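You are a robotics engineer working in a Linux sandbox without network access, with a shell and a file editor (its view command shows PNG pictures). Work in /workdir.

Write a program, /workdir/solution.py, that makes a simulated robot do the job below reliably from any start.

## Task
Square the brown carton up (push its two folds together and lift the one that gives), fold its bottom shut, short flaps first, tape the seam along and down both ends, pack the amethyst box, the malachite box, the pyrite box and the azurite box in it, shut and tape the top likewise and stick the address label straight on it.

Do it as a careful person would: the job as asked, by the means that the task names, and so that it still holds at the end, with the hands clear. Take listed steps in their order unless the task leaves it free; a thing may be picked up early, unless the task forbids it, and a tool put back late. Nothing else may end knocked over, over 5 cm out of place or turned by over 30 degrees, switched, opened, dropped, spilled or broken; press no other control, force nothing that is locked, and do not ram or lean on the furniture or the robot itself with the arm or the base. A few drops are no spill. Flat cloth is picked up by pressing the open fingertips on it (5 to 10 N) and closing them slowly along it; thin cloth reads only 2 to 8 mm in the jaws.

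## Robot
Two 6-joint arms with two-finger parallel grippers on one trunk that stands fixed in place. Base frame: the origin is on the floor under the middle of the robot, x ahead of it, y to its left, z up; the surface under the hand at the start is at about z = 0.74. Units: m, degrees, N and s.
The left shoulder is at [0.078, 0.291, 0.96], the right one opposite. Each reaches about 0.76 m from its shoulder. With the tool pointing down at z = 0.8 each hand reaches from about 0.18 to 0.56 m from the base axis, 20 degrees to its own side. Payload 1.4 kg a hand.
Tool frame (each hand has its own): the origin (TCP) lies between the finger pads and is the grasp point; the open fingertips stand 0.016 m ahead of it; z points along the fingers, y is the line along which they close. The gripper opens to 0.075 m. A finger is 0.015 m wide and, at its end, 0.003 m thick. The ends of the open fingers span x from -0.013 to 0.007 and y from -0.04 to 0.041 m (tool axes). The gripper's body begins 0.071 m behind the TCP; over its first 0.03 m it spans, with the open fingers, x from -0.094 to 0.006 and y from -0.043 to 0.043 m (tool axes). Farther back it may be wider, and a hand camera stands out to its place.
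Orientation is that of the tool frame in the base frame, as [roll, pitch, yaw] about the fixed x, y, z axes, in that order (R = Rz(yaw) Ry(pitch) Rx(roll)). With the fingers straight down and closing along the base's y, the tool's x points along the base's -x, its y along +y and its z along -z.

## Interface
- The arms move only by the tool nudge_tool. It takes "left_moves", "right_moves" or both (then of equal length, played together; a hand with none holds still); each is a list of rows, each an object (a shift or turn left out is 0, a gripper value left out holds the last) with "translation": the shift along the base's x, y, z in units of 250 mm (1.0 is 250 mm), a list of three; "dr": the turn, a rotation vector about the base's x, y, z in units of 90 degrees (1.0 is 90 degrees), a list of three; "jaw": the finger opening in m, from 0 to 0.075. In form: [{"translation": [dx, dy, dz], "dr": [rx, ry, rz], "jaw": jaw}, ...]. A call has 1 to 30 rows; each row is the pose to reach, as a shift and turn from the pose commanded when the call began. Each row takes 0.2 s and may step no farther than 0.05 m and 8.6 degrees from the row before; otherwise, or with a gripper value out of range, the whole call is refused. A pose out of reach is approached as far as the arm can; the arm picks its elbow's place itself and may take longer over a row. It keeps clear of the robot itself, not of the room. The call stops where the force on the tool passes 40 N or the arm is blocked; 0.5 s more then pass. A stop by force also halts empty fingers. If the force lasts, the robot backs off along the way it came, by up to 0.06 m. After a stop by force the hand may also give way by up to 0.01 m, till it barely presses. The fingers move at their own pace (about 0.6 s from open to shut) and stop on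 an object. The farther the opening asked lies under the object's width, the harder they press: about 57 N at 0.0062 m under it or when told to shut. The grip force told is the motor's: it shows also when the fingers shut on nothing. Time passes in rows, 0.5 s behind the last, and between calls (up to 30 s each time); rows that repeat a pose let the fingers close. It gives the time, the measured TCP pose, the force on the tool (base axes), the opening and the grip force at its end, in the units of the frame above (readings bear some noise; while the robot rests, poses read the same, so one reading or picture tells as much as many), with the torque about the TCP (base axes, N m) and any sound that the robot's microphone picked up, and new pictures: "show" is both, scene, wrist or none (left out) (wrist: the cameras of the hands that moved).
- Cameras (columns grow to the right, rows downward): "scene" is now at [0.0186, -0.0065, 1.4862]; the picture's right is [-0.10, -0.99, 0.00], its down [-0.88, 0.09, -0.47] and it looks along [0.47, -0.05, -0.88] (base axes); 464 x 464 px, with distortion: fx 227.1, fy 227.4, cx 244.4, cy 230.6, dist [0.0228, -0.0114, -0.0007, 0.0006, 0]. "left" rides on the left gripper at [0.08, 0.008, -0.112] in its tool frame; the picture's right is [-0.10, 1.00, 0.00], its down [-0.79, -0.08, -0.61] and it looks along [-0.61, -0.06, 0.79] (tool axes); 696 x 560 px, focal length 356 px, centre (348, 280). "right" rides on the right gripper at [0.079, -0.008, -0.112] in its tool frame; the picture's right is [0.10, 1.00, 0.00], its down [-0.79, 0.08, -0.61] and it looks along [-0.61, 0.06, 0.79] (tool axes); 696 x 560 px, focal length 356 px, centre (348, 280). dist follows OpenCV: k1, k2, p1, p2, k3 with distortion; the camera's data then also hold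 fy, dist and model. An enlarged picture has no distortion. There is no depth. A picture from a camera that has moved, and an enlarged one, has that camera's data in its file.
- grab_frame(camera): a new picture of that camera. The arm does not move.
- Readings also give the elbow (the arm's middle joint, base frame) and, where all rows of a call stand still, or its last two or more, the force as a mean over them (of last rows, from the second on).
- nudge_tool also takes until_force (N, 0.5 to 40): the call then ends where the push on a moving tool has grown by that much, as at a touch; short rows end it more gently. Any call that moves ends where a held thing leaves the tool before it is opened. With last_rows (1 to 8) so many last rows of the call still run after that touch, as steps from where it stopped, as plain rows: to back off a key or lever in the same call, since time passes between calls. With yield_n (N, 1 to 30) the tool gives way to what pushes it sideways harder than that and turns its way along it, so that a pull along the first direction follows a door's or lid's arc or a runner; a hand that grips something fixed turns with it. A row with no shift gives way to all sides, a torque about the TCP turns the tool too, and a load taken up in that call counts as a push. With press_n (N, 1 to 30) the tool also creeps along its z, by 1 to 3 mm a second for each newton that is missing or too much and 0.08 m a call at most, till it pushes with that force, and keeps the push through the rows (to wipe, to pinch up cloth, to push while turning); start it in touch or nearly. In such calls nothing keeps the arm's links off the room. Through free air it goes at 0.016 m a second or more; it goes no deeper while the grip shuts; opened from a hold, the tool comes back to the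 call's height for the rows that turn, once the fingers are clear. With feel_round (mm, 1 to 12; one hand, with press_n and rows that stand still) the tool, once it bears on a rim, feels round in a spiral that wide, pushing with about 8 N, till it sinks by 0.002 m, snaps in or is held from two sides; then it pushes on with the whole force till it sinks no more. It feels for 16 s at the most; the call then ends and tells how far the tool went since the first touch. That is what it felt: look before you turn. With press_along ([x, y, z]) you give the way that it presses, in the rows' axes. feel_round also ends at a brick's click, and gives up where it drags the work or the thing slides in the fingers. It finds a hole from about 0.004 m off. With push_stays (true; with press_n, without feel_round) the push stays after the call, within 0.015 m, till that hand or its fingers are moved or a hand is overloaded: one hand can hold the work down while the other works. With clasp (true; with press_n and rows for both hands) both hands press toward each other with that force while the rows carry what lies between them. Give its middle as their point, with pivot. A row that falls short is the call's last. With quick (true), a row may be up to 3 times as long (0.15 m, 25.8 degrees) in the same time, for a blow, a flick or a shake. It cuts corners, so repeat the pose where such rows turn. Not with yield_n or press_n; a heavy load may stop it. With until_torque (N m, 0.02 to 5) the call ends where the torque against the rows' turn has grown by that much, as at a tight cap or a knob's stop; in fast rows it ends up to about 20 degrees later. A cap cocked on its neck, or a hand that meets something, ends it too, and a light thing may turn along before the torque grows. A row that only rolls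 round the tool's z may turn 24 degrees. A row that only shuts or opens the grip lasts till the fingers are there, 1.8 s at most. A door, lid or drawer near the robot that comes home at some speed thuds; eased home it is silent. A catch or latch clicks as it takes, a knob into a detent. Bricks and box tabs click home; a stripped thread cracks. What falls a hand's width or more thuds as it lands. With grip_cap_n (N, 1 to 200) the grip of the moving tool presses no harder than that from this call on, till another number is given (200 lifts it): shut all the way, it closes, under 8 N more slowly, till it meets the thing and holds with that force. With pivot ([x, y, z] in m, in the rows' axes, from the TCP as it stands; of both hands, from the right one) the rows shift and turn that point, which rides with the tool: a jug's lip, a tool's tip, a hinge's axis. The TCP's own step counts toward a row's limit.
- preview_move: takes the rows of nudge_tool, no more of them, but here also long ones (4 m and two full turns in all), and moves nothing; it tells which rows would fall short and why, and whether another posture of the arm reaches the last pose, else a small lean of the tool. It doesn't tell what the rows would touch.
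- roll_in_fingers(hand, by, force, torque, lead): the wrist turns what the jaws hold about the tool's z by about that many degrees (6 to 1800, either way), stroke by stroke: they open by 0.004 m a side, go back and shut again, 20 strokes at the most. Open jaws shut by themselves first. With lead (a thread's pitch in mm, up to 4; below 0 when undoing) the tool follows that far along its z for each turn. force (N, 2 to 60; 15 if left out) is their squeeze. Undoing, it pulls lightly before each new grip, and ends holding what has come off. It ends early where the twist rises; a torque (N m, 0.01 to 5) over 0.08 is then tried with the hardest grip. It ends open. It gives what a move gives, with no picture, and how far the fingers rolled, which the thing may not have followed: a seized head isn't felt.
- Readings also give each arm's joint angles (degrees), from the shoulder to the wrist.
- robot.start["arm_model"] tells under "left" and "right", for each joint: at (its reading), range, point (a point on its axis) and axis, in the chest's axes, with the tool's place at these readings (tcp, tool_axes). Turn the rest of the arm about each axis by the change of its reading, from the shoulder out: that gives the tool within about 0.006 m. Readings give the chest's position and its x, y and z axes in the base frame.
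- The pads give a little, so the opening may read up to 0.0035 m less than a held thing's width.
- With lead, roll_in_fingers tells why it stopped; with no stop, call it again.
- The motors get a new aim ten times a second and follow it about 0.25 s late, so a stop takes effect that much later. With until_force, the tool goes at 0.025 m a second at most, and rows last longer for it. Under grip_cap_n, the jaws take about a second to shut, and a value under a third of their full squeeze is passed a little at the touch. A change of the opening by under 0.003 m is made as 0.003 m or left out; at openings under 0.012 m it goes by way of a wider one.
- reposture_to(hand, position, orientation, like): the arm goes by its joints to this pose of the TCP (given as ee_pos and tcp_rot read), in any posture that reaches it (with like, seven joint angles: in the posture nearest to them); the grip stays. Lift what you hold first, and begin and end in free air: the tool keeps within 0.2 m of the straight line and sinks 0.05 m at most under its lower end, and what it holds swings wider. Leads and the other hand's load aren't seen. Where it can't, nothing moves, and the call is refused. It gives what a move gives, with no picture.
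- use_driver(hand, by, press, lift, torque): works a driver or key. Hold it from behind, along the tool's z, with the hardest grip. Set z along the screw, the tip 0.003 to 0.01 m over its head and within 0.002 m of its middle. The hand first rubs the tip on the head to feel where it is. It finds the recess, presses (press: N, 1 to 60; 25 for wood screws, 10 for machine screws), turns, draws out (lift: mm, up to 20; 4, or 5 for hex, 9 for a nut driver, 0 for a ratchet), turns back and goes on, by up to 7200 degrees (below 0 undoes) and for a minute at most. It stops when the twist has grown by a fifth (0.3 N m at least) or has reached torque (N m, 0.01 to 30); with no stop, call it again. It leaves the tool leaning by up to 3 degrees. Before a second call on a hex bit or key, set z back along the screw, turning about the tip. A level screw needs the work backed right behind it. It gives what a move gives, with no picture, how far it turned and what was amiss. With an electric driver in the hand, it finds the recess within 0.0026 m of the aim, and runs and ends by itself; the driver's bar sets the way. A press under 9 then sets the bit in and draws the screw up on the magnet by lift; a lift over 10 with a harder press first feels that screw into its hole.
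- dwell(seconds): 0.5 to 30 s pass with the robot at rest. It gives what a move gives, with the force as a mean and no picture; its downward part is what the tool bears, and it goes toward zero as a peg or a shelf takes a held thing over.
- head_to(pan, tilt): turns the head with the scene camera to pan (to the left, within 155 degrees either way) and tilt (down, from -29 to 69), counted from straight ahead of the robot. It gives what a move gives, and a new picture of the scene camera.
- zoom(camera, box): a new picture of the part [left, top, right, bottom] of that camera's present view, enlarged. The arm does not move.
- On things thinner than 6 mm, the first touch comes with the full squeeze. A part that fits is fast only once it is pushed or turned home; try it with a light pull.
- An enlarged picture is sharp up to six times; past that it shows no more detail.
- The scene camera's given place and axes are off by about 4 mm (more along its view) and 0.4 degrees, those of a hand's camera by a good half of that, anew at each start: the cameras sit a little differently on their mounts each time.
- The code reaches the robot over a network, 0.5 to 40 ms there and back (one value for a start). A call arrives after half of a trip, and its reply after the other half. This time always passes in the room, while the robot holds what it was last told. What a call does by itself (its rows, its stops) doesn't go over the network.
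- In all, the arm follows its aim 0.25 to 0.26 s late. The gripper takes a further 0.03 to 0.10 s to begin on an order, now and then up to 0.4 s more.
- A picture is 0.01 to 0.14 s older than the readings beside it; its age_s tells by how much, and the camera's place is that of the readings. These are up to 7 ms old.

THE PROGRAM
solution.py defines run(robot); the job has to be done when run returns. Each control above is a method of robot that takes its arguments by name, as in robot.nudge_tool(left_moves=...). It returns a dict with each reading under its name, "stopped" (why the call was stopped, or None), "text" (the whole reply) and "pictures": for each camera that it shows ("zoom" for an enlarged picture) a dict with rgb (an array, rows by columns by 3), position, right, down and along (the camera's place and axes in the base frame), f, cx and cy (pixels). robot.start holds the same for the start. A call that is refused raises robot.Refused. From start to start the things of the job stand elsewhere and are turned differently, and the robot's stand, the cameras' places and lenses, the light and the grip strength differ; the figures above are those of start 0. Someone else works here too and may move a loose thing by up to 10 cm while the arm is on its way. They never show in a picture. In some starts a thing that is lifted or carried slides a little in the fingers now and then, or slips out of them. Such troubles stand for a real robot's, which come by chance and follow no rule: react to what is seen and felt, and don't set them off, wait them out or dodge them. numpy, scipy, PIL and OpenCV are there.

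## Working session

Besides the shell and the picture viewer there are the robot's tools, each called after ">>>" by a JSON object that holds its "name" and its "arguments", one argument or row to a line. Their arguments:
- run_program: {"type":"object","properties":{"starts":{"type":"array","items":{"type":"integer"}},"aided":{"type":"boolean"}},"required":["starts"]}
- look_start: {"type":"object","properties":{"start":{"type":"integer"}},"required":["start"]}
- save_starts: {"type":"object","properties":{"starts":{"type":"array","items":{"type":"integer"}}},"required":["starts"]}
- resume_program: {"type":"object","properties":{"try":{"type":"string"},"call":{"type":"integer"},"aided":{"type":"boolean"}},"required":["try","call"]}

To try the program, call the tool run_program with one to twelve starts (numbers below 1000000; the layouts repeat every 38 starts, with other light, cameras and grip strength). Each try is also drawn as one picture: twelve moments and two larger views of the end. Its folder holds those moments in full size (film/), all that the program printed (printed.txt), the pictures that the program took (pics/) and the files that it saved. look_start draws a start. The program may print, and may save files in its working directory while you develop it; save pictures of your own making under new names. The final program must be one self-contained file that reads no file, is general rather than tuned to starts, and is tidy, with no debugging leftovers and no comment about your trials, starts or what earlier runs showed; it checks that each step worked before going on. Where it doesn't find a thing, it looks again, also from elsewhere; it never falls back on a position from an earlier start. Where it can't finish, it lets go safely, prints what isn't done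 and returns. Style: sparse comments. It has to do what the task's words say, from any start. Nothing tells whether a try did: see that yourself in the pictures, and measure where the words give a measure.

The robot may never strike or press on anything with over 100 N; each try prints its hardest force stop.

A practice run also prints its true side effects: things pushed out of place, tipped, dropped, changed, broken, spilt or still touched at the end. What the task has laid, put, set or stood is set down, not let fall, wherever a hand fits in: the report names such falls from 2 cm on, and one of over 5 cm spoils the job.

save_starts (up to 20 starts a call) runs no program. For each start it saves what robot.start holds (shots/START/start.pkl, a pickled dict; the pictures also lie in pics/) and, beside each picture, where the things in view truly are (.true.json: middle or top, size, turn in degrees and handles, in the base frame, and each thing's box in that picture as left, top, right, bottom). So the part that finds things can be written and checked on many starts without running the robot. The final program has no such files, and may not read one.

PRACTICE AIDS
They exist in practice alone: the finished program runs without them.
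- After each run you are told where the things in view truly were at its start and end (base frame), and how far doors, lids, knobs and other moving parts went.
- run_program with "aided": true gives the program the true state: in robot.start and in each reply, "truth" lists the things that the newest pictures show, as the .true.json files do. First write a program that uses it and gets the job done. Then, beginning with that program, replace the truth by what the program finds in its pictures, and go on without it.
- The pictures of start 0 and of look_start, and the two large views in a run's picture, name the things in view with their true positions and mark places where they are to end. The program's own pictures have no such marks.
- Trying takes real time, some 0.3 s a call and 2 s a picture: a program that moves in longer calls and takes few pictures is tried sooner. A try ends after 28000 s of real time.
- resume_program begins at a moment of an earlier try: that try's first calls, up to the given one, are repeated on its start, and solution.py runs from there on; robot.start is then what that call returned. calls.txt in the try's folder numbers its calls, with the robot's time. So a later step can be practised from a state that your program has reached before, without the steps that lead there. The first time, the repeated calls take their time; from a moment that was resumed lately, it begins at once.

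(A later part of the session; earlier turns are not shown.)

```bash
cd /workdir && cat runs/124_start299/log.txt | cut -c1-170; cat src/h_boxes.py
```

```text
== 0 survey t=0.0
  cam [2 1] flat [475 -155] 0 False spot [390 -70] edge 0.3 gun [510 -455] 11
== 1 calibrate t=5.0
  offsets [2 -11 0] [1 4 0]
== 2 square_up t=16.2
   take azurite Grip(hand='left', turn=0, lean=30, side=0, depth=0.014) [9 7 9] 0.71 [-1 2 -0]
   take amethyst Grip(hand='left', turn=-90, lean=-30, side=20, depth=0.01) [2 -11 10] 0.84 [-1 6 5]
   take amethyst Grip(hand='left', turn=-90, lean=-30, side=20, depth=0.01) [1 -5 15] 0.76 [12 -3 2]
   !! reach take_box<clear_boxes<come_to_folds<push_open<squ left -4 [  32.   87.   18.   46.  112. -110.]
   !! reach take_box<clear_boxes<come_to_folds<push_open<squ left -1 [  32.   81.   27.   43.  112. -110.]
   take amethyst Grip(hand='left', turn=-90, lean=-30, side=20, depth=0.01) [13 -8 17] 0.79 [15 5 1]
   !! reach take_box<clear_boxes<come_to_folds<push_open<squ left -18 [  31.   89.   14.   49.  112. -110.]
   !! reach take_box<clear_boxes<come_to_folds<push_open<squ left -18 [  31.   89.   14.   49.  112. -110.]
  TROUBLE: a move fell short: row 3 (row 3: the arm is stretched; short by 0.01 m and 0.0 degrees)
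   !! reach draw_back<try_to<let_go_safely<recover left -4 [  32.   84.   18.   49.  111. -110.]
   !! reach draw_back<try_to<let_go_safely<recover left 0 [  32.   78.   28.   44.  111. -109.]
  TROUBLE: the amethyst box cannot be reached
  TROUBLE: the amethyst box cannot be reached
  TROUBLE: the amethyst box cannot be reached
  TROUBLE: the amethyst box cannot be reached
  TROUBLE: the amethyst box cannot be reached
  TROUBLE: the amethyst box cannot be reached
  TROUBLE: the amethyst box cannot be reached
FAILED Trouble('gave up')
 y-90 t0 W? B?/-0/?/0 T?/?/?/?


# ------------------------------------------------------------------- boxes

GRIP_AT = vec(-0.006, 0, 0.008)
BOX_TOP = TABLE + BOX[2]
PACKING_YAW = 30


@dataclass(frozen=True)
class Grip:
    """A way to take a box; turn is counted from fingers that close across its width."""
    hand: str
    turn: float
    lean: float
    side: float = 0.0
    depth: float = 0.006

    @property
    def span(self):
        return BOX[1] if self.turn % 180 == 0 else BOX[0]

    @property
    def jaw(self):
        return min(self.span + 0.024, 0.075)

    def pose(self, bot, box, back=0.0, jaw=None, force=None):
        R = down(box.yaw + self.turn, self.lean, self.side)
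        return bot.pose(self.hand, box.place(UP * (BOX_TOP - self.depth)) - unit(R[:, 2] - UP) * back, R, jaw, GRIP_AT, force)

    def margin(self, job, box, blocks):
        """Above 0 where the hand can reach the box so and keeps clear of the blocks."""
        goals = [{self.hand: self.pose(job.bot, box, back, self.jaw)} for back in (0, 0.055)]
        reach = least_room(*goals)
        return reach - 100 if reach < 0 else min(reach - 5, 1000 * gap(*job.bot.sweep(*goals), blocks) - 6 - job.berth)

    def merit(self, job, box, blocks):
        return min(self.margin(job, box, blocks), 8) - abs(self.lean) / 15 - abs(self.side) / 4 - (self.hand == 'right') - (self.span > 0.05)


PACKING_GRIPS = [Grip('left', turn, lean) for turn in (0, 180) for lean in (0, 8, -8)]
OTHER_GRIPS = [Grip(hand, turn, lean, side, 0.014 - abs(side) / 5000) for hand in HANDS for turn in (0, 180, 90, -90)
               for lean in (0, 15, -15, 30, -30, 42) for side in (0, 10, -10, 20, -20)]


def come_over_box(job, name, grips):
    """Brings open fingers over a box; gives the grip, and the box as that hand's camera sees it."""
    bot = job.bot
    for _ in range(4):
        box = job.boxes[name]
        grip = max(grips, key=lambda g: g.merit(job, box, job.blocks(box)))
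        if grip.margin(job, box, job.blocks(box)) < -12 - job.berth:
            raise Trouble(f'the {name} box cannot be reached')
        job.park(*(h for h in HANDS if h != grip.hand))
        job.travel({grip.hand: grip.pose(bot, box, 0.049 + grip.depth, grip.jaw)})
        bot.settle(grip.hand)
        pic = job.look_from(grip.hand)
        seen, score = fit(pic, box, 0.022, 12, 0.012)
        if score > 0.55 and shows_box(pic, name, seen):
            return grip, seen
        found = find_box([pic], name)
        if found is None or not box.differs(found, 0.01, 8):
            job.look_round()
            found = job.boxes.get(name)
        if found is None:
            raise Trouble(f'the {name} box is gone from the table')
        job.boxes[name] = replace(found, yaw=box.yaw + wrap(found.yaw - box.yaw, 180))
    raise Trouble(f'the {name} box does not stay put')


def take_box(job, name, grips):
    """Lifts a box; gives the grip."""
    bot = job.bot
    grip, seen = come_over_box(job, name, grips)
    hand = grip.hand
    for _ in range(3):
        bot.go({hand: grip.pose(bot, seen, 0.022 + grip.depth)})
        bot.settle(hand)
        closer, score = fit(job.look_from(hand), seen, 0.013, 5, 0.008)
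        print('   take', name, grip, mm(seen.centre - job.boxes[name].centre), round(score, 2), mm(closer.centre - seen.centre))
        if score < 0.3:
            raise Trouble(f'the {name} box has moved')
        seen = closer if score > 0.5 else seen
        bot.go({hand: grip.pose(bot, seen, 0.017 + grip.depth)}, {hand: grip.pose(bot, seen)}, step=0.01)
        bot.settle(hand)
        if bot.lag(hand)[2] < 0.008:
            break
    else:
        job.berth += 8
        raise Trouble(f'the fingers do not get round the {name} box')
    job.berth = 0
    if abs(bot.grip(hand, 0, rows=7, grip_cap_n=14) - grip.span) > 0.007:
        raise Trouble(f'the {name} box is not in the fingers')
    R = grip.pose(bot, seen)[1]
    corners = np.array([(x, y, grip.depth - z) for x in (-0.02, 0.02) for y in (-0.011, 0.011) for z in (0.019, 0.009)])
    bot.load[hand] = (np.column_stack([corners @ rot(UP, seen.yaw).T @ R + GRIP_AT, np.full(8, 0.014)]),)
    del job.boxes[name]
    job.held_box = seen, grip
    bot.go({hand: grip.pose(bot, seen, 0.055)}, step=0.012)
    return grip


def check_held(job, grip):
    if abs(job.bot.width(grip.hand) - grip.span) > 0.007:
        job.bot.load[grip.hand] = ()
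        raise Trouble('a box slipped from the fingers')


def plan_move(job, name, balls):
    """A place for a box where it is out of the way and easy to take, and a grip that brings it there."""
    box = job.boxes[name]
    near, crowded = job.blocks(box), job.blocks(box) + room_for_work(job)
    pic = job.look((0.4, 0.2, TABLE), 0.7)
    plain = cv2.blur(((np.abs(pic.light) < 0.55) & (np.abs(pic.yellow - 0.35) < 0.2)).astype(np.float32), (3, 3))
    patch = np.array([(x, y, TABLE) for x in np.linspace(-0.04, 0.04, 7) for y in np.linspace(-0.04, 0.04, 7)])

    def cost(trial):
        nearest = min(distance(trial.centre, other) for other in (job.label, job.gun, *job.boxes.values()) if other is not box)
        if trial.centre[0] < job.table_from + 0.05 or nearest < 0.055 or distance(trial.centre, job.carton) < 0.04:
            return np.inf
        seen = trial.place(patch)[pic.shows(trial.place(patch), job.blocks())]
        return (apart(trial.centre, (0.36, 0.2)) + 2 * max(0, 0.085 - nearest) + in_the_way(job, trial, balls, crowded, 0.008)
                + (1 - pic.sample(plain, seen).mean() if len(seen) > 20 else 0.2))
    places = [Box(vec(x, y, 0), yaw) for x in np.arange(0.22, 0.55, 0.025) for y in np.arange(-0.05, 0.43, 0.025) for yaw in (0, -45)]
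    places = sorted(((cost(trial), trial) for trial in places), key=lambda rated: rated[0])
    plans = []
    for grip in sorted(OTHER_GRIPS, key=lambda g: -g.merit(job, box, near))[:8]:
        fits = ((price, there) for price, trial in places if price < np.inf
                for there in (trial, replace(trial, yaw=trial.yaw + 180)) if grip.margin(job, there, near) > 0)
        price, there = next(fits, (np.inf, None))
        plans.append((price - 0.05 * grip.merit(job, box, near), there, grip))
    price, there, grip = min(plans, key=lambda plan: plan[0])
    if there is None:
        raise Trouble(f'there is no free place for the {name} box')
    return there, grip


def room_for_work(job):
    return Carton(job.spot, PACKING_YAW, 'upright').blocks()


def in_the_way(job, box, balls, blocks, spare=0.0):
    return (gap(*balls, box.blocks()) < 0.012 + spare or distance(job.spot, box) < 0.145 + spare
            or max(grip.margin(job, box, blocks) for grip in PACKING_GRIPS) < spare * 400)


def put_box(job, there, grip):
    bot, hand = job.bot, grip.hand
    job.travel({hand: grip.pose(bot, there, 0.055)}, pace=0.025)
    check_held(job, grip)
    bot.go({hand: grip.pose(bot, there, 0.012)}, {hand: grip.pose(bot, there, 0, force=-UP * 3)}, step=0.008)
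    bot.load[hand] = ()
    bot.grip(hand, grip.jaw)
    bot.go({hand: grip.pose(bot, there, 0.06)}, step=0.015)


def clear_boxes(job, balls=(np.zeros((1, 3)), 0.0)):
    """Moves the boxes that lie in the way, or where they could not be taken for packing; tells whether there were any."""
    moved = False
    for name in sorted(job.boxes, key=lambda n: apart(job.boxes[n].centre, (0.06, 0.3))):
        if in_the_way(job, job.boxes[name], balls, job.label.blocks() + room_for_work(job)):
            job.park()
            there, grip = plan_move(job, name, balls)
            put_box(job, there, take_box(job, name, [grip]))
            job.boxes[name], moved = there, True
    if moved:
        job.look_round()
    return moved


# Row, and how far to the right a box goes down and is let go: the second of a row slides up to the first.
# So all keep to the middle, where the short flaps don't reach.
SLOTS = ((-1, 0.022, 0.022), (-1, -0.046, -0.028), (1, 0.022, 0.022), (1, -0.046, -0.028))
OVER_CARTON = (-0.015, 0.012, 0.96)


def stow_pose(bot, grip, carton, row, right, outward, height):
    """The left hand with its camera outside the nearer long wall, leaning only as far as its reach asks."""
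    P = carton.at(right, outward * row, height - carton.hinge)
    for side in range(0, 29, 2):
        pose = bot.pose('left', P, rot(carton.ahead, -side) @ down(carton.yaw - 90 * (1 + row), grip.lean), None, GRIP_AT)
        if room('left', pose) > 6:
            break
    return {'left': pose}


def stow(job, grip, row, first, last):
    bot = job.bot
    rest = BOX_TOP - grip.depth + 0.008

    def path(carton, *points):
        return [stow_pose(bot, grip, carton, row, *point) for point in points]

    def rise(carton, right):
        bot.go(*path(carton, (right, 0.037, 0.81), (right, 0.035, 0.85), (right / 2, 0.022, 0.895), OVER_CARTON), step=0.015)
    for least in (0.42, 0.36, 0.3):
        job.travel(path(job.carton, OVER_CARTON)[0], pace=0.025)
        bot.settle('left')
        check_held(job, grip)
        seen, score = fit_rim(job.look_from('left'), job.carton)
        print('   stow', round(score, 2), mm(rot(UP, -seen.yaw) @ (seen.centre - job.carton.centre)), round(seen.yaw - job.carton.yaw))
        if score > least:
            bot.go(*path(seen, (first / 2, 0.012, 0.925), (first, 0.022, 0.895), (first, 0.036, 0.855)), step=0.015)
            bot.settle('left')
            bot.go(*path(seen, (first, 0.038, 0.82), (first, 0.037, rest + 0.013)), step=0.008, hold=1)
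            print('   at', mm(rot(UP, -seen.yaw) @ (bot.point('left', GRIP_AT) - seen.centre)))
            if bot.point('left', GRIP_AT)[2] - seen.centre[2] < rest + 0.0245:
                break
            rise(seen, first)
        job.park('left')
        job.see_carton()
    else:
        raise Trouble('a box does not go into the carton')
    bot.go(*path(seen, (last, 0.036, rest + 0.013), (last, 0.036, rest - 0.003)), step=0.006)
    print('   at', mm(rot(UP, -seen.yaw) @ (bot.point('left', GRIP_AT) - seen.centre)))
    check_held(job, grip)
    bot.load['left'] = ()
    bot.grip('left', BOX[1] + 0.007, rows=5)
    rise(seen, last)
    return job.look_from('left'), seen


def pack(job):
    straighten(job, PACKING_YAW)
    job.look_round()
    for _ in range(10):
        if not job.boxes:
            return
        margins = {name: max(grip.margin(job, box, job.blocks(box)) for grip in PACKING_GRIPS) for name, box in job.boxes.items()}
        name = max(margins, key=margins.get)
        if margins[name] < -3 and clear_boxes(job):
            continue
        close = stow(job, take_box(job, name, PACKING_GRIPS), *SLOTS[len(job.packed)])
        print('   in', inside(job.bot))
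        if lies_inside(*close, name):
            job.packed.append(name)
        job.look_round()
    raise Trouble('a box does not stay in the carton')
```

```bash
cd /workdir && ls && wc -l src/*.py && cat src/h_boxes.py
```

```text
exp
old
pics
runs
shots
solution.py
src
start0
tools
   148 src/a_kin.py
    63 src/a_shape.py
   183 src/b_bot.py
   193 src/c_things.py
   391 src/d_eye.py
   206 src/e_job.py
   446 src/f_open.py
   112 src/g_flaps.py
   238 src/h_boxes.py
   350 src/i_tape.py
   157 src/j_label.py
    86 src/z_run.py
   113 src/zz_dev.py
  2686 total


# ------------------------------------------------------------------- boxes

GRIP_AT = vec(-0.006, 0, 0.008)
BOX_TOP = TABLE + BOX[2]
PACKING_YAW = 30


@dataclass(frozen=True)
class Grip:
    """A way to take a box; turn is counted from fingers that close across its width."""
    hand: str
    turn: float
    lean: float
    side: float = 0.0
    depth: float = 0.006

    @property
    def span(self):
        return BOX[1] if self.turn % 180 == 0 else BOX[0]

    @property
    def jaw(self):
        return min(self.span + 0.024, 0.075)

    def pose(self, bot, box, back=0.0, jaw=None, force=None):
        R = down(box.yaw + self.turn, self.lean, self.side)
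        return bot.pose(self.hand, box.place(UP * (BOX_TOP - self.depth)) - unit(R[:, 2] - UP) * back, R, jaw, GRIP_AT, force)

    def margin(self, job, box, blocks):
        """Above 0 where the hand can reach the box so and keeps clear of the blocks."""
        goals = [{self.hand: self.pose(job.bot, box, back, self.jaw)} for back in (0, 0.055)]
        reach = least_room(*goals)
        return reach - 100 if reach < 0 else min(reach - 5, 1000 * gap(*job.bot.sweep(*goals), blocks) - 6 - job.berth)

    def merit(self, job, box, blocks):
        return min(self.margin(job, box, blocks), 8) - abs(self.lean) / 15 - abs(self.side) / 4 - (self.hand == 'right') - (self.span > 0.05)


PACKING_GRIPS = [Grip('left', turn, lean) for turn in (0, 180) for lean in (0, 8, -8)]
OTHER_GRIPS = [Grip(hand, turn, lean, side, 0.014 - abs(side) / 5000) for hand in HANDS for turn in (0, 180, 90, -90)
               for lean in (0, 15, -15, 30, -30, 42) for side in (0, 10, -10, 20, -20)]


def come_over_box(job, name, grips):
    """Brings open fingers over a box; gives the grip, and the box as that hand's camera sees it."""
    bot = job.bot
    for _ in range(4):
        box = job.boxes[name]
        grip = max(grips, key=lambda g: g.merit(job, box, job.blocks(box)))
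        if grip.margin(job, box, job.blocks(box)) < -12 - job.berth:
            raise Trouble(f'the {name} box cannot be reached')
        job.park(*(h for h in HANDS if h != grip.hand))
        job.travel({grip.hand: grip.pose(bot, box, 0.049 + grip.depth, grip.jaw)})
        bot.settle(grip.hand)
        pic = job.look_from(grip.hand)
        seen, score = fit(pic, box, 0.022, 12, 0.012)
        if score > 0.55 and shows_box(pic, name, seen):
            return grip, seen
        found = find_box([pic], name)
        if found is None or not box.differs(found, 0.01, 8):
            job.look_round()
            found = job.boxes.get(name)
        if found is None:
            raise Trouble(f'the {name} box is gone from the table')
        job.boxes[name] = replace(found, yaw=box.yaw + wrap(found.yaw - box.yaw, 180))
    raise Trouble(f'the {name} box does not stay put')


def take_box(job, name, grips):
    """Lifts a box; gives the grip."""
    bot = job.bot
    grip, seen = come_over_box(job, name, grips)
    hand = grip.hand
    for _ in range(3):
        bot.go({hand: grip.pose(bot, seen, 0.022 + grip.depth)})
        bot.settle(hand)
        closer, score = fit(job.look_from(hand), seen, 0.013, 5, 0.008)
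        print('   take', name, grip, mm(seen.centre - job.boxes[name].centre), round(score, 2), mm(closer.centre - seen.centre))
        if score < 0.3:
            raise Trouble(f'the {name} box has moved')
        seen = closer if score > 0.5 else seen
        bot.go({hand: grip.pose(bot, seen, 0.017 + grip.depth)}, {hand: grip.pose(bot, seen)}, step=0.01)
        bot.settle(hand)
        if bot.lag(hand)[2] < 0.008:
            break
    else:
        job.berth += 8
        raise Trouble(f'the fingers do not get round the {name} box')
    job.berth = 0
    if abs(bot.grip(hand, 0, rows=7, grip_cap_n=14) - grip.span) > 0.007:
        raise Trouble(f'the {name} box is not in the fingers')
    R = grip.pose(bot, seen)[1]
    corners = np.array([(x, y, grip.depth - z) for x in (-0.02, 0.02) for y in (-0.011, 0.011) for z in (0.019, 0.009)])
    bot.load[hand] = (np.column_stack([corners @ rot(UP, seen.yaw).T @ R + GRIP_AT, np.full(8, 0.014)]),)
    del job.boxes[name]
    job.held_box = seen, grip
    bot.go({hand: grip.pose(bot, seen, 0.055)}, step=0.012)
    return grip


def check_held(job, grip):
    if abs(job.bot.width(grip.hand) - grip.span) > 0.007:
        job.bot.load[grip.hand] = ()
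        raise Trouble('a box slipped from the fingers')


def plan_move(job, name, balls):
    """A place for a box where it is out of the way and easy to take, and a grip that brings it there."""
    box = job.boxes[name]
    near, crowded = job.blocks(box), job.blocks(box) + room_for_work(job)
    pic = job.look((0.4, 0.2, TABLE), 0.7)
    plain = cv2.blur(((np.abs(pic.light) < 0.55) & (np.abs(pic.yellow - 0.35) < 0.2)).astype(np.float32), (3, 3))
    patch = np.array([(x, y, TABLE) for x in np.linspace(-0.04, 0.04, 7) for y in np.linspace(-0.04, 0.04, 7)])

    def cost(trial):
        nearest = min(distance(trial.centre, other) for other in (job.label, job.gun, *job.boxes.values()) if other is not box)
        if trial.centre[0] < job.table_from + 0.05 or nearest < 0.055 or distance(trial.centre, job.carton) < 0.04:
            return np.inf
        seen = trial.place(patch)[pic.shows(trial.place(patch), job.blocks())]
        return (apart(trial.centre, (0.36, 0.2)) + 2 * max(0, 0.085 - nearest) + in_the_way(job, trial, balls, crowded, 0.008)
                + (1 - pic.sample(plain, seen).mean() if len(seen) > 20 else 0.2))
    places = [Box(vec(x, y, 0), yaw) for x in np.arange(0.22, 0.55, 0.025) for y in np.arange(-0.05, 0.43, 0.025) for yaw in (0, -45)]
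    places = sorted(((cost(trial), trial) for trial in places), key=lambda rated: rated[0])
    plans = []
    for grip in sorted(OTHER_GRIPS, key=lambda g: -g.merit(job, box, near))[:8]:
        fits = ((price, there) for price, trial in places if price < np.inf
                for there in (trial, replace(trial, yaw=trial.yaw + 180)) if grip.margin(job, there, near) > 0)
        price, there = next(fits, (np.inf, None))
        plans.append((price - 0.05 * grip.merit(job, box, near), there, grip))
    price, there, grip = min(plans, key=lambda plan: plan[0])
    if there is None:
        raise Trouble(f'there is no free place for the {name} box')
    return there, grip


def room_for_work(job):
    return Carton(job.spot, PACKING_YAW, 'upright').blocks()


def in_the_way(job, box, balls, blocks, spare=0.0):
    return (gap(*balls, box.blocks()) < 0.012 + spare or distance(job.spot, box) < 0.145 + spare
            or max(grip.margin(job, box, blocks) for grip in PACKING_GRIPS) < spare * 400)


def put_box(job, there, grip):
    bot, hand = job.bot, grip.hand
    job.travel({hand: grip.pose(bot, there, 0.055)}, pace=0.025)
    check_held(job, grip)
    bot.go({hand: grip.pose(bot, there, 0.012)}, {hand: grip.pose(bot, there, 0, force=-UP * 3)}, step=0.008)
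    bot.load[hand] = ()
    bot.grip(hand, grip.jaw)
    bot.go({hand: grip.pose(bot, there, 0.06)}, step=0.015)


def clear_boxes(job, balls=(np.zeros((1, 3)), 0.0)):
    """Moves the boxes that lie in the way, or where they could not be taken for packing; tells whether there were any."""
    moved = False
    for name in sorted(job.boxes, key=lambda n: apart(job.boxes[n].centre, (0.06, 0.3))):
        if in_the_way(job, job.boxes[name], balls, job.label.blocks() + room_for_work(job)):
            job.park()
            there, grip = plan_move(job, name, balls)
            put_box(job, there, take_box(job, name, [grip]))
            job.boxes[name], moved = there, True
    if moved:
        job.look_round()
    return moved


# Row, and how far to the right a box goes down and is let go: the second of a row slides up to the first.
# So all keep to the middle, where the short flaps don't reach.
SLOTS = ((-1, 0.022, 0.022), (-1, -0.046, -0.028), (1, 0.022, 0.022), (1, -0.046, -0.028))
OVER_CARTON = (-0.015, 0.012, 0.96)


def stow_pose(bot, grip, carton, row, right, outward, height):
    """The left hand with its camera outside the nearer long wall, leaning only as far as its reach asks."""
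    P = carton.at(right, outward * row, height - carton.hinge)
    for side in range(0, 29, 2):
        pose = bot.pose('left', P, rot(carton.ahead, -side) @ down(carton.yaw - 90 * (1 + row), grip.lean), None, GRIP_AT)
        if room('left', pose) > 6:
            break
    return {'left': pose}


def stow(job, grip, row, first, last):
    bot = job.bot
    rest = BOX_TOP - grip.depth + 0.008

    def path(carton, *points):
        return [stow_pose(bot, grip, carton, row, *point) for point in points]

    def rise(carton, right):
        bot.go(*path(carton, (right, 0.037, 0.81), (right, 0.035, 0.85), (right / 2, 0.022, 0.895), OVER_CARTON), step=0.015)
    for least in (0.42, 0.36, 0.3):
        job.travel(path(job.carton, OVER_CARTON)[0], pace=0.025)
        bot.settle('left')
        check_held(job, grip)
        seen, score = fit_rim(job.look_from('left'), job.carton)
        print('   stow', round(score, 2), mm(rot(UP, -seen.yaw) @ (seen.centre - job.carton.centre)), round(seen.yaw - job.carton.yaw))
        if score > least:
            bot.go(*path(seen, (first / 2, 0.012, 0.925), (first, 0.022, 0.895), (first, 0.036, 0.855)), step=0.015)
            bot.settle('left')
            bot.go(*path(seen, (first, 0.038, 0.82), (first, 0.037, rest + 0.013)), step=0.008, hold=1)
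            print('   at', mm(rot(UP, -seen.yaw) @ (bot.point('left', GRIP_AT) - seen.centre)))
            if bot.point('left', GRIP_AT)[2] - seen.centre[2] < rest + 0.0245:
                break
            rise(seen, first)
        job.park('left')
        job.see_carton()
    else:
        raise Trouble('a box does not go into the carton')
    bot.go(*path(seen, (last, 0.036, rest + 0.013), (last, 0.036, rest - 0.003)), step=0.006)
    print('   at', mm(rot(UP, -seen.yaw) @ (bot.point('left', GRIP_AT) - seen.centre)))
    check_held(job, grip)
    bot.load['left'] = ()
    bot.grip('left', BOX[1] + 0.007, rows=5)
    rise(seen, last)
    return job.look_from('left'), seen


def pack(job):
    straighten(job, PACKING_YAW)
    job.look_round()
    for _ in range(10):
        if not job.boxes:
            return
        margins = {name: max(grip.margin(job, box, job.blocks(box)) for grip in PACKING_GRIPS) for name, box in job.boxes.items()}
        name = max(margins, key=margins.get)
        if margins[name] < -3 and clear_boxes(job):
            continue
        close = stow(job, take_box(job, name, PACKING_GRIPS), *SLOTS[len(job.packed)])
        print('   in', inside(job.bot))
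        if lies_inside(*close, name):
            job.packed.append(name)
        job.look_round()
    raise Trouble('a box does not stay in the carton')
```

```bash
cd /workdir && cat src/j_label.py
```

```text
# ------------------------------------------------------------------- label

NEARING = ((-0.035, 0.03, 0.03), (-0.03, 0.015, 0.03), (-0.018, 0.01, 0.03), (0.016, -0.008, 0.03))
PEELING = ((0.012, 0.002), (0, 0.007), (-0.02, 0.012), (-0.045, 0.03), (-0.075, 0.06), (-0.095, 0.1))
LAYING = ((0.02, 0.085), (0.022, 0.07), (0.012, 0.05), (0.004, 0.03), (0, 0.012), (0, 0.006))


def pinching(bot, P, yaw, flip, jaw):
    """The left hand slanting down to P with one finger over the other; flip tells which."""
    return {'left': bot.pose('left', P, frame(heading(yaw) * cos(36) - UP * sin(36), -UP * flip), jaw, vec(-0.003, 0, 0.016))}


def at_label(bot, label, flip, inward, up=0.0, jaw=None):
    return pinching(bot, label.place((inward - LABEL[0] / 2, 0, LABEL_Z + up)), label.yaw, flip, jaw)


def label_place(job, carton, right=0.0, up=0.0):
    """A point over the label's place, between the seam and the carton's front wall."""
    return carton.at(right, 0.02 * job.label_side, up + 0.002)


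def laying(job, carton, flip, right, up, jaw=None, twist=0.0):
    return pinching(job.bot, label_place(job, carton, right - 0.04, up), carton.yaw - 90 - twist, flip, jaw)


def pressing(job, carton, right, up, force=0.0):
    return {'right': job.bot.pose('right', label_place(job, carton, right, up), down(carton.yaw / 2, 10, 25), 0, force=-UP * force)}


def plan_label(job):
    """Where the carton should stand, and the flip of the hand, so that the label can be both taken and laid."""
    bot, others = job.bot, job.blocks(job.carton) + job.gun_home.blocks()
    taking = {flip: [at_label(bot, job.label, flip, *where)['left'] for where in NEARING + PEELING] for flip in (1, -1)}
    reach = {flip: min(room('left', pose) for pose in poses) for flip, poses in taking.items()}
    swept = {flip: bot.sweep(*({'left': pose} for pose in poses)) for flip, poses in taking.items()}

    def margin(carton, flip):
        least = min(reach[flip], 1000 * gap(*swept[flip], carton.blocks()) - 6)
        if least < -8:
            return least
        goals = [laying(job, carton, flip, *where, twist=twist) for where in (LAYING[0], (-0.08, 0.06)) for twist in (-5, 5)]
        least = min(least, least_room(*goals, pressing(job, carton, 0.035, 0.035), pressing(job, carton, -0.04, 0.035)))
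        if carton is job.carton or least < 0:
            return least
        clasp = Clasp(carton.middle, carton.yaw, best_pitch(bot, job.carton, carton))
        return min(least, clasp.reach(bot), 1000 * gap(*bot.sweep(clasp.goal(bot, out=0.03)), others),
                   1000 * gap(level(carton.centre, 0.78)[None], 0.13, others))
    places = [replace(job.carton, centre=job.spot + vec(x, y, 0), yaw=yaw) for x in np.arange(-0.03, 0.1, 0.03)
              for y in np.arange(0, -0.14, -0.025) for yaw in (0, 20, 30) if job.spot[0] + x > job.table_from + 0.08]
    places.sort(key=lambda carton: apart(carton.centre, job.spot) + carton.yaw / 600)
    rated = []
    for plan in itertools.product([job.carton, *places], (1, -1)):
        rated.append((margin(*plan), plan))
        if rated[-1][0] >= min(7, max(reach.values())):
            break
    return max(rated, key=lambda r: r[0])[1]


def take_label(job):
    bot = job.bot

    def at(label, *where):
        return at_label(bot, label, job.label_flip, *where)

    def see_closely(label, reach, swing):
        pic = job.look_from('left')
        label, score = fit(pic, label, reach, swing, 0.8 * reach)
        return fit_tilted(pic, label, vec(-LABEL[0] / 2, 0, LABEL_Z)), score
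    for _ in range(3):
        job.park()
        job.label = job.find('label', find_label, job.label, 0.35)
        there, job.label_flip = plan_label(job)
        print('   plan', mm(there.centre), round(there.yaw), job.label_flip)
        if there is not job.carton:
            job.spot = level(there.centre)
            straighten(job, there.yaw, 5)
            job.park()
        job.travel(at(job.label, *NEARING[0]))
        bot.go(at(job.label, *NEARING[1]))
        bot.settle('left')
        seen, score = see_closely(job.label, 0.036, 10)
        print('   label', round(score, 2), mm(seen.centre - job.label.centre), round(seen.yaw - job.label.yaw))
        if score > 0.5:
            break
    else:
        raise Trouble('the label does not stay put')
    bot.go(at(seen, *NEARING[2]))
    bot.settle('left')
    seen = see_closely(seen, 0.02, 5)[0]
    inward, up, jaw = NEARING[3]
    for less in (0, 0.008):
        bot.go(at(seen, inward - less, up + less / 2, jaw), step=0.008, hold=1)
        bot.settle('left')
        bot.grip('left', 0, rows=6, grip_cap_n=15)
        if bot.grip('left', 0, rows=4, grip_cap_n=200) < 0.003:
            break
        bot.grip('left', jaw)
    else:
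        raise Trouble('the fingers catch on the feeder')
    job.label_state = 'held'
    bot.go(*[at(seen, *where) for where in PEELING], step=0.01)


def check_label_is_off(job):
    label = find_label([job.look(level(job.label.centre, LABEL_Z), 0.3)])
    if label is not None and not label.differs(job.label, 0.03, 15):
        job.label_state = 'on its feeder'
        raise Trouble('the label did not come off its feeder')


def lay_label(job):
    """Lays it along the seam; the right hand presses it on before the left lets go."""
    bot, twist = job.bot, 0.0

    def lay(right, up, jaw=None):
        return laying(job, job.carton, job.label_flip, right, up, jaw, twist)
    job.travel(lay(0.02, 0.09), pace=0.025)
    bot.settle('left')
    check_label_is_off(job)
    job.see_carton()
    job.travel(lay(*LAYING[0]))
    bot.settle('left')
    # With the other flip the gripper hides the label.
    if job.label_flip > 0:
        twist = np.clip(held_label_twist(job.look(job.carton.at(0, 0, 0.05), 0.3), bot.point('left'), job.carton.yaw - 90), -5, 5)
    print('   twist', round(twist, 1))
    bot.go(*[lay(*where) for where in LAYING[1:]], step=0.008)
    job.label_state = 'laid'
    press_label(job, 0.035)
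    bot.go(lay(0, 0.008, 0.01), hold=3)
    bot.go(lay(-0.04, 0.012), step=0.006)
    bot.go(lay(-0.08, 0.06))


def press_label(job, right):
    job.bot.go({'right': job.bot.shifted('right', UP * 0.05)})
    job.travel(pressing(job, job.carton, right, 0.035))
    job.bot.go(pressing(job, job.carton, right, 0.004), pressing(job, job.carton, right, 0, 5), step=0.012)


def stick_label(job):
    if job.label_state == 'on its feeder':
        take_label(job)
    if job.label_state == 'held':
        lay_label(job)
    job.park('left')
    for right in (0, -0.04):
        press_label(job, right)
    job.bot.go({'right': job.bot.shifted('right', UP * 0.07)})
    job.park()
    check_label_is_off(job)
    label = find_label([job.see_carton()], job.carton.hinge + 0.003)
    print('   stuck', label and (mm(label.centre - job.carton.centre), round(label.yaw - job.carton.yaw)))
    if label is None or apart(label.centre, label_place(job, job.carton)) > 0.035 or abs(wrap(label.yaw - job.carton.yaw + 90, 180)) > 10:
        raise Trouble('the label is not straight on the carton')
```

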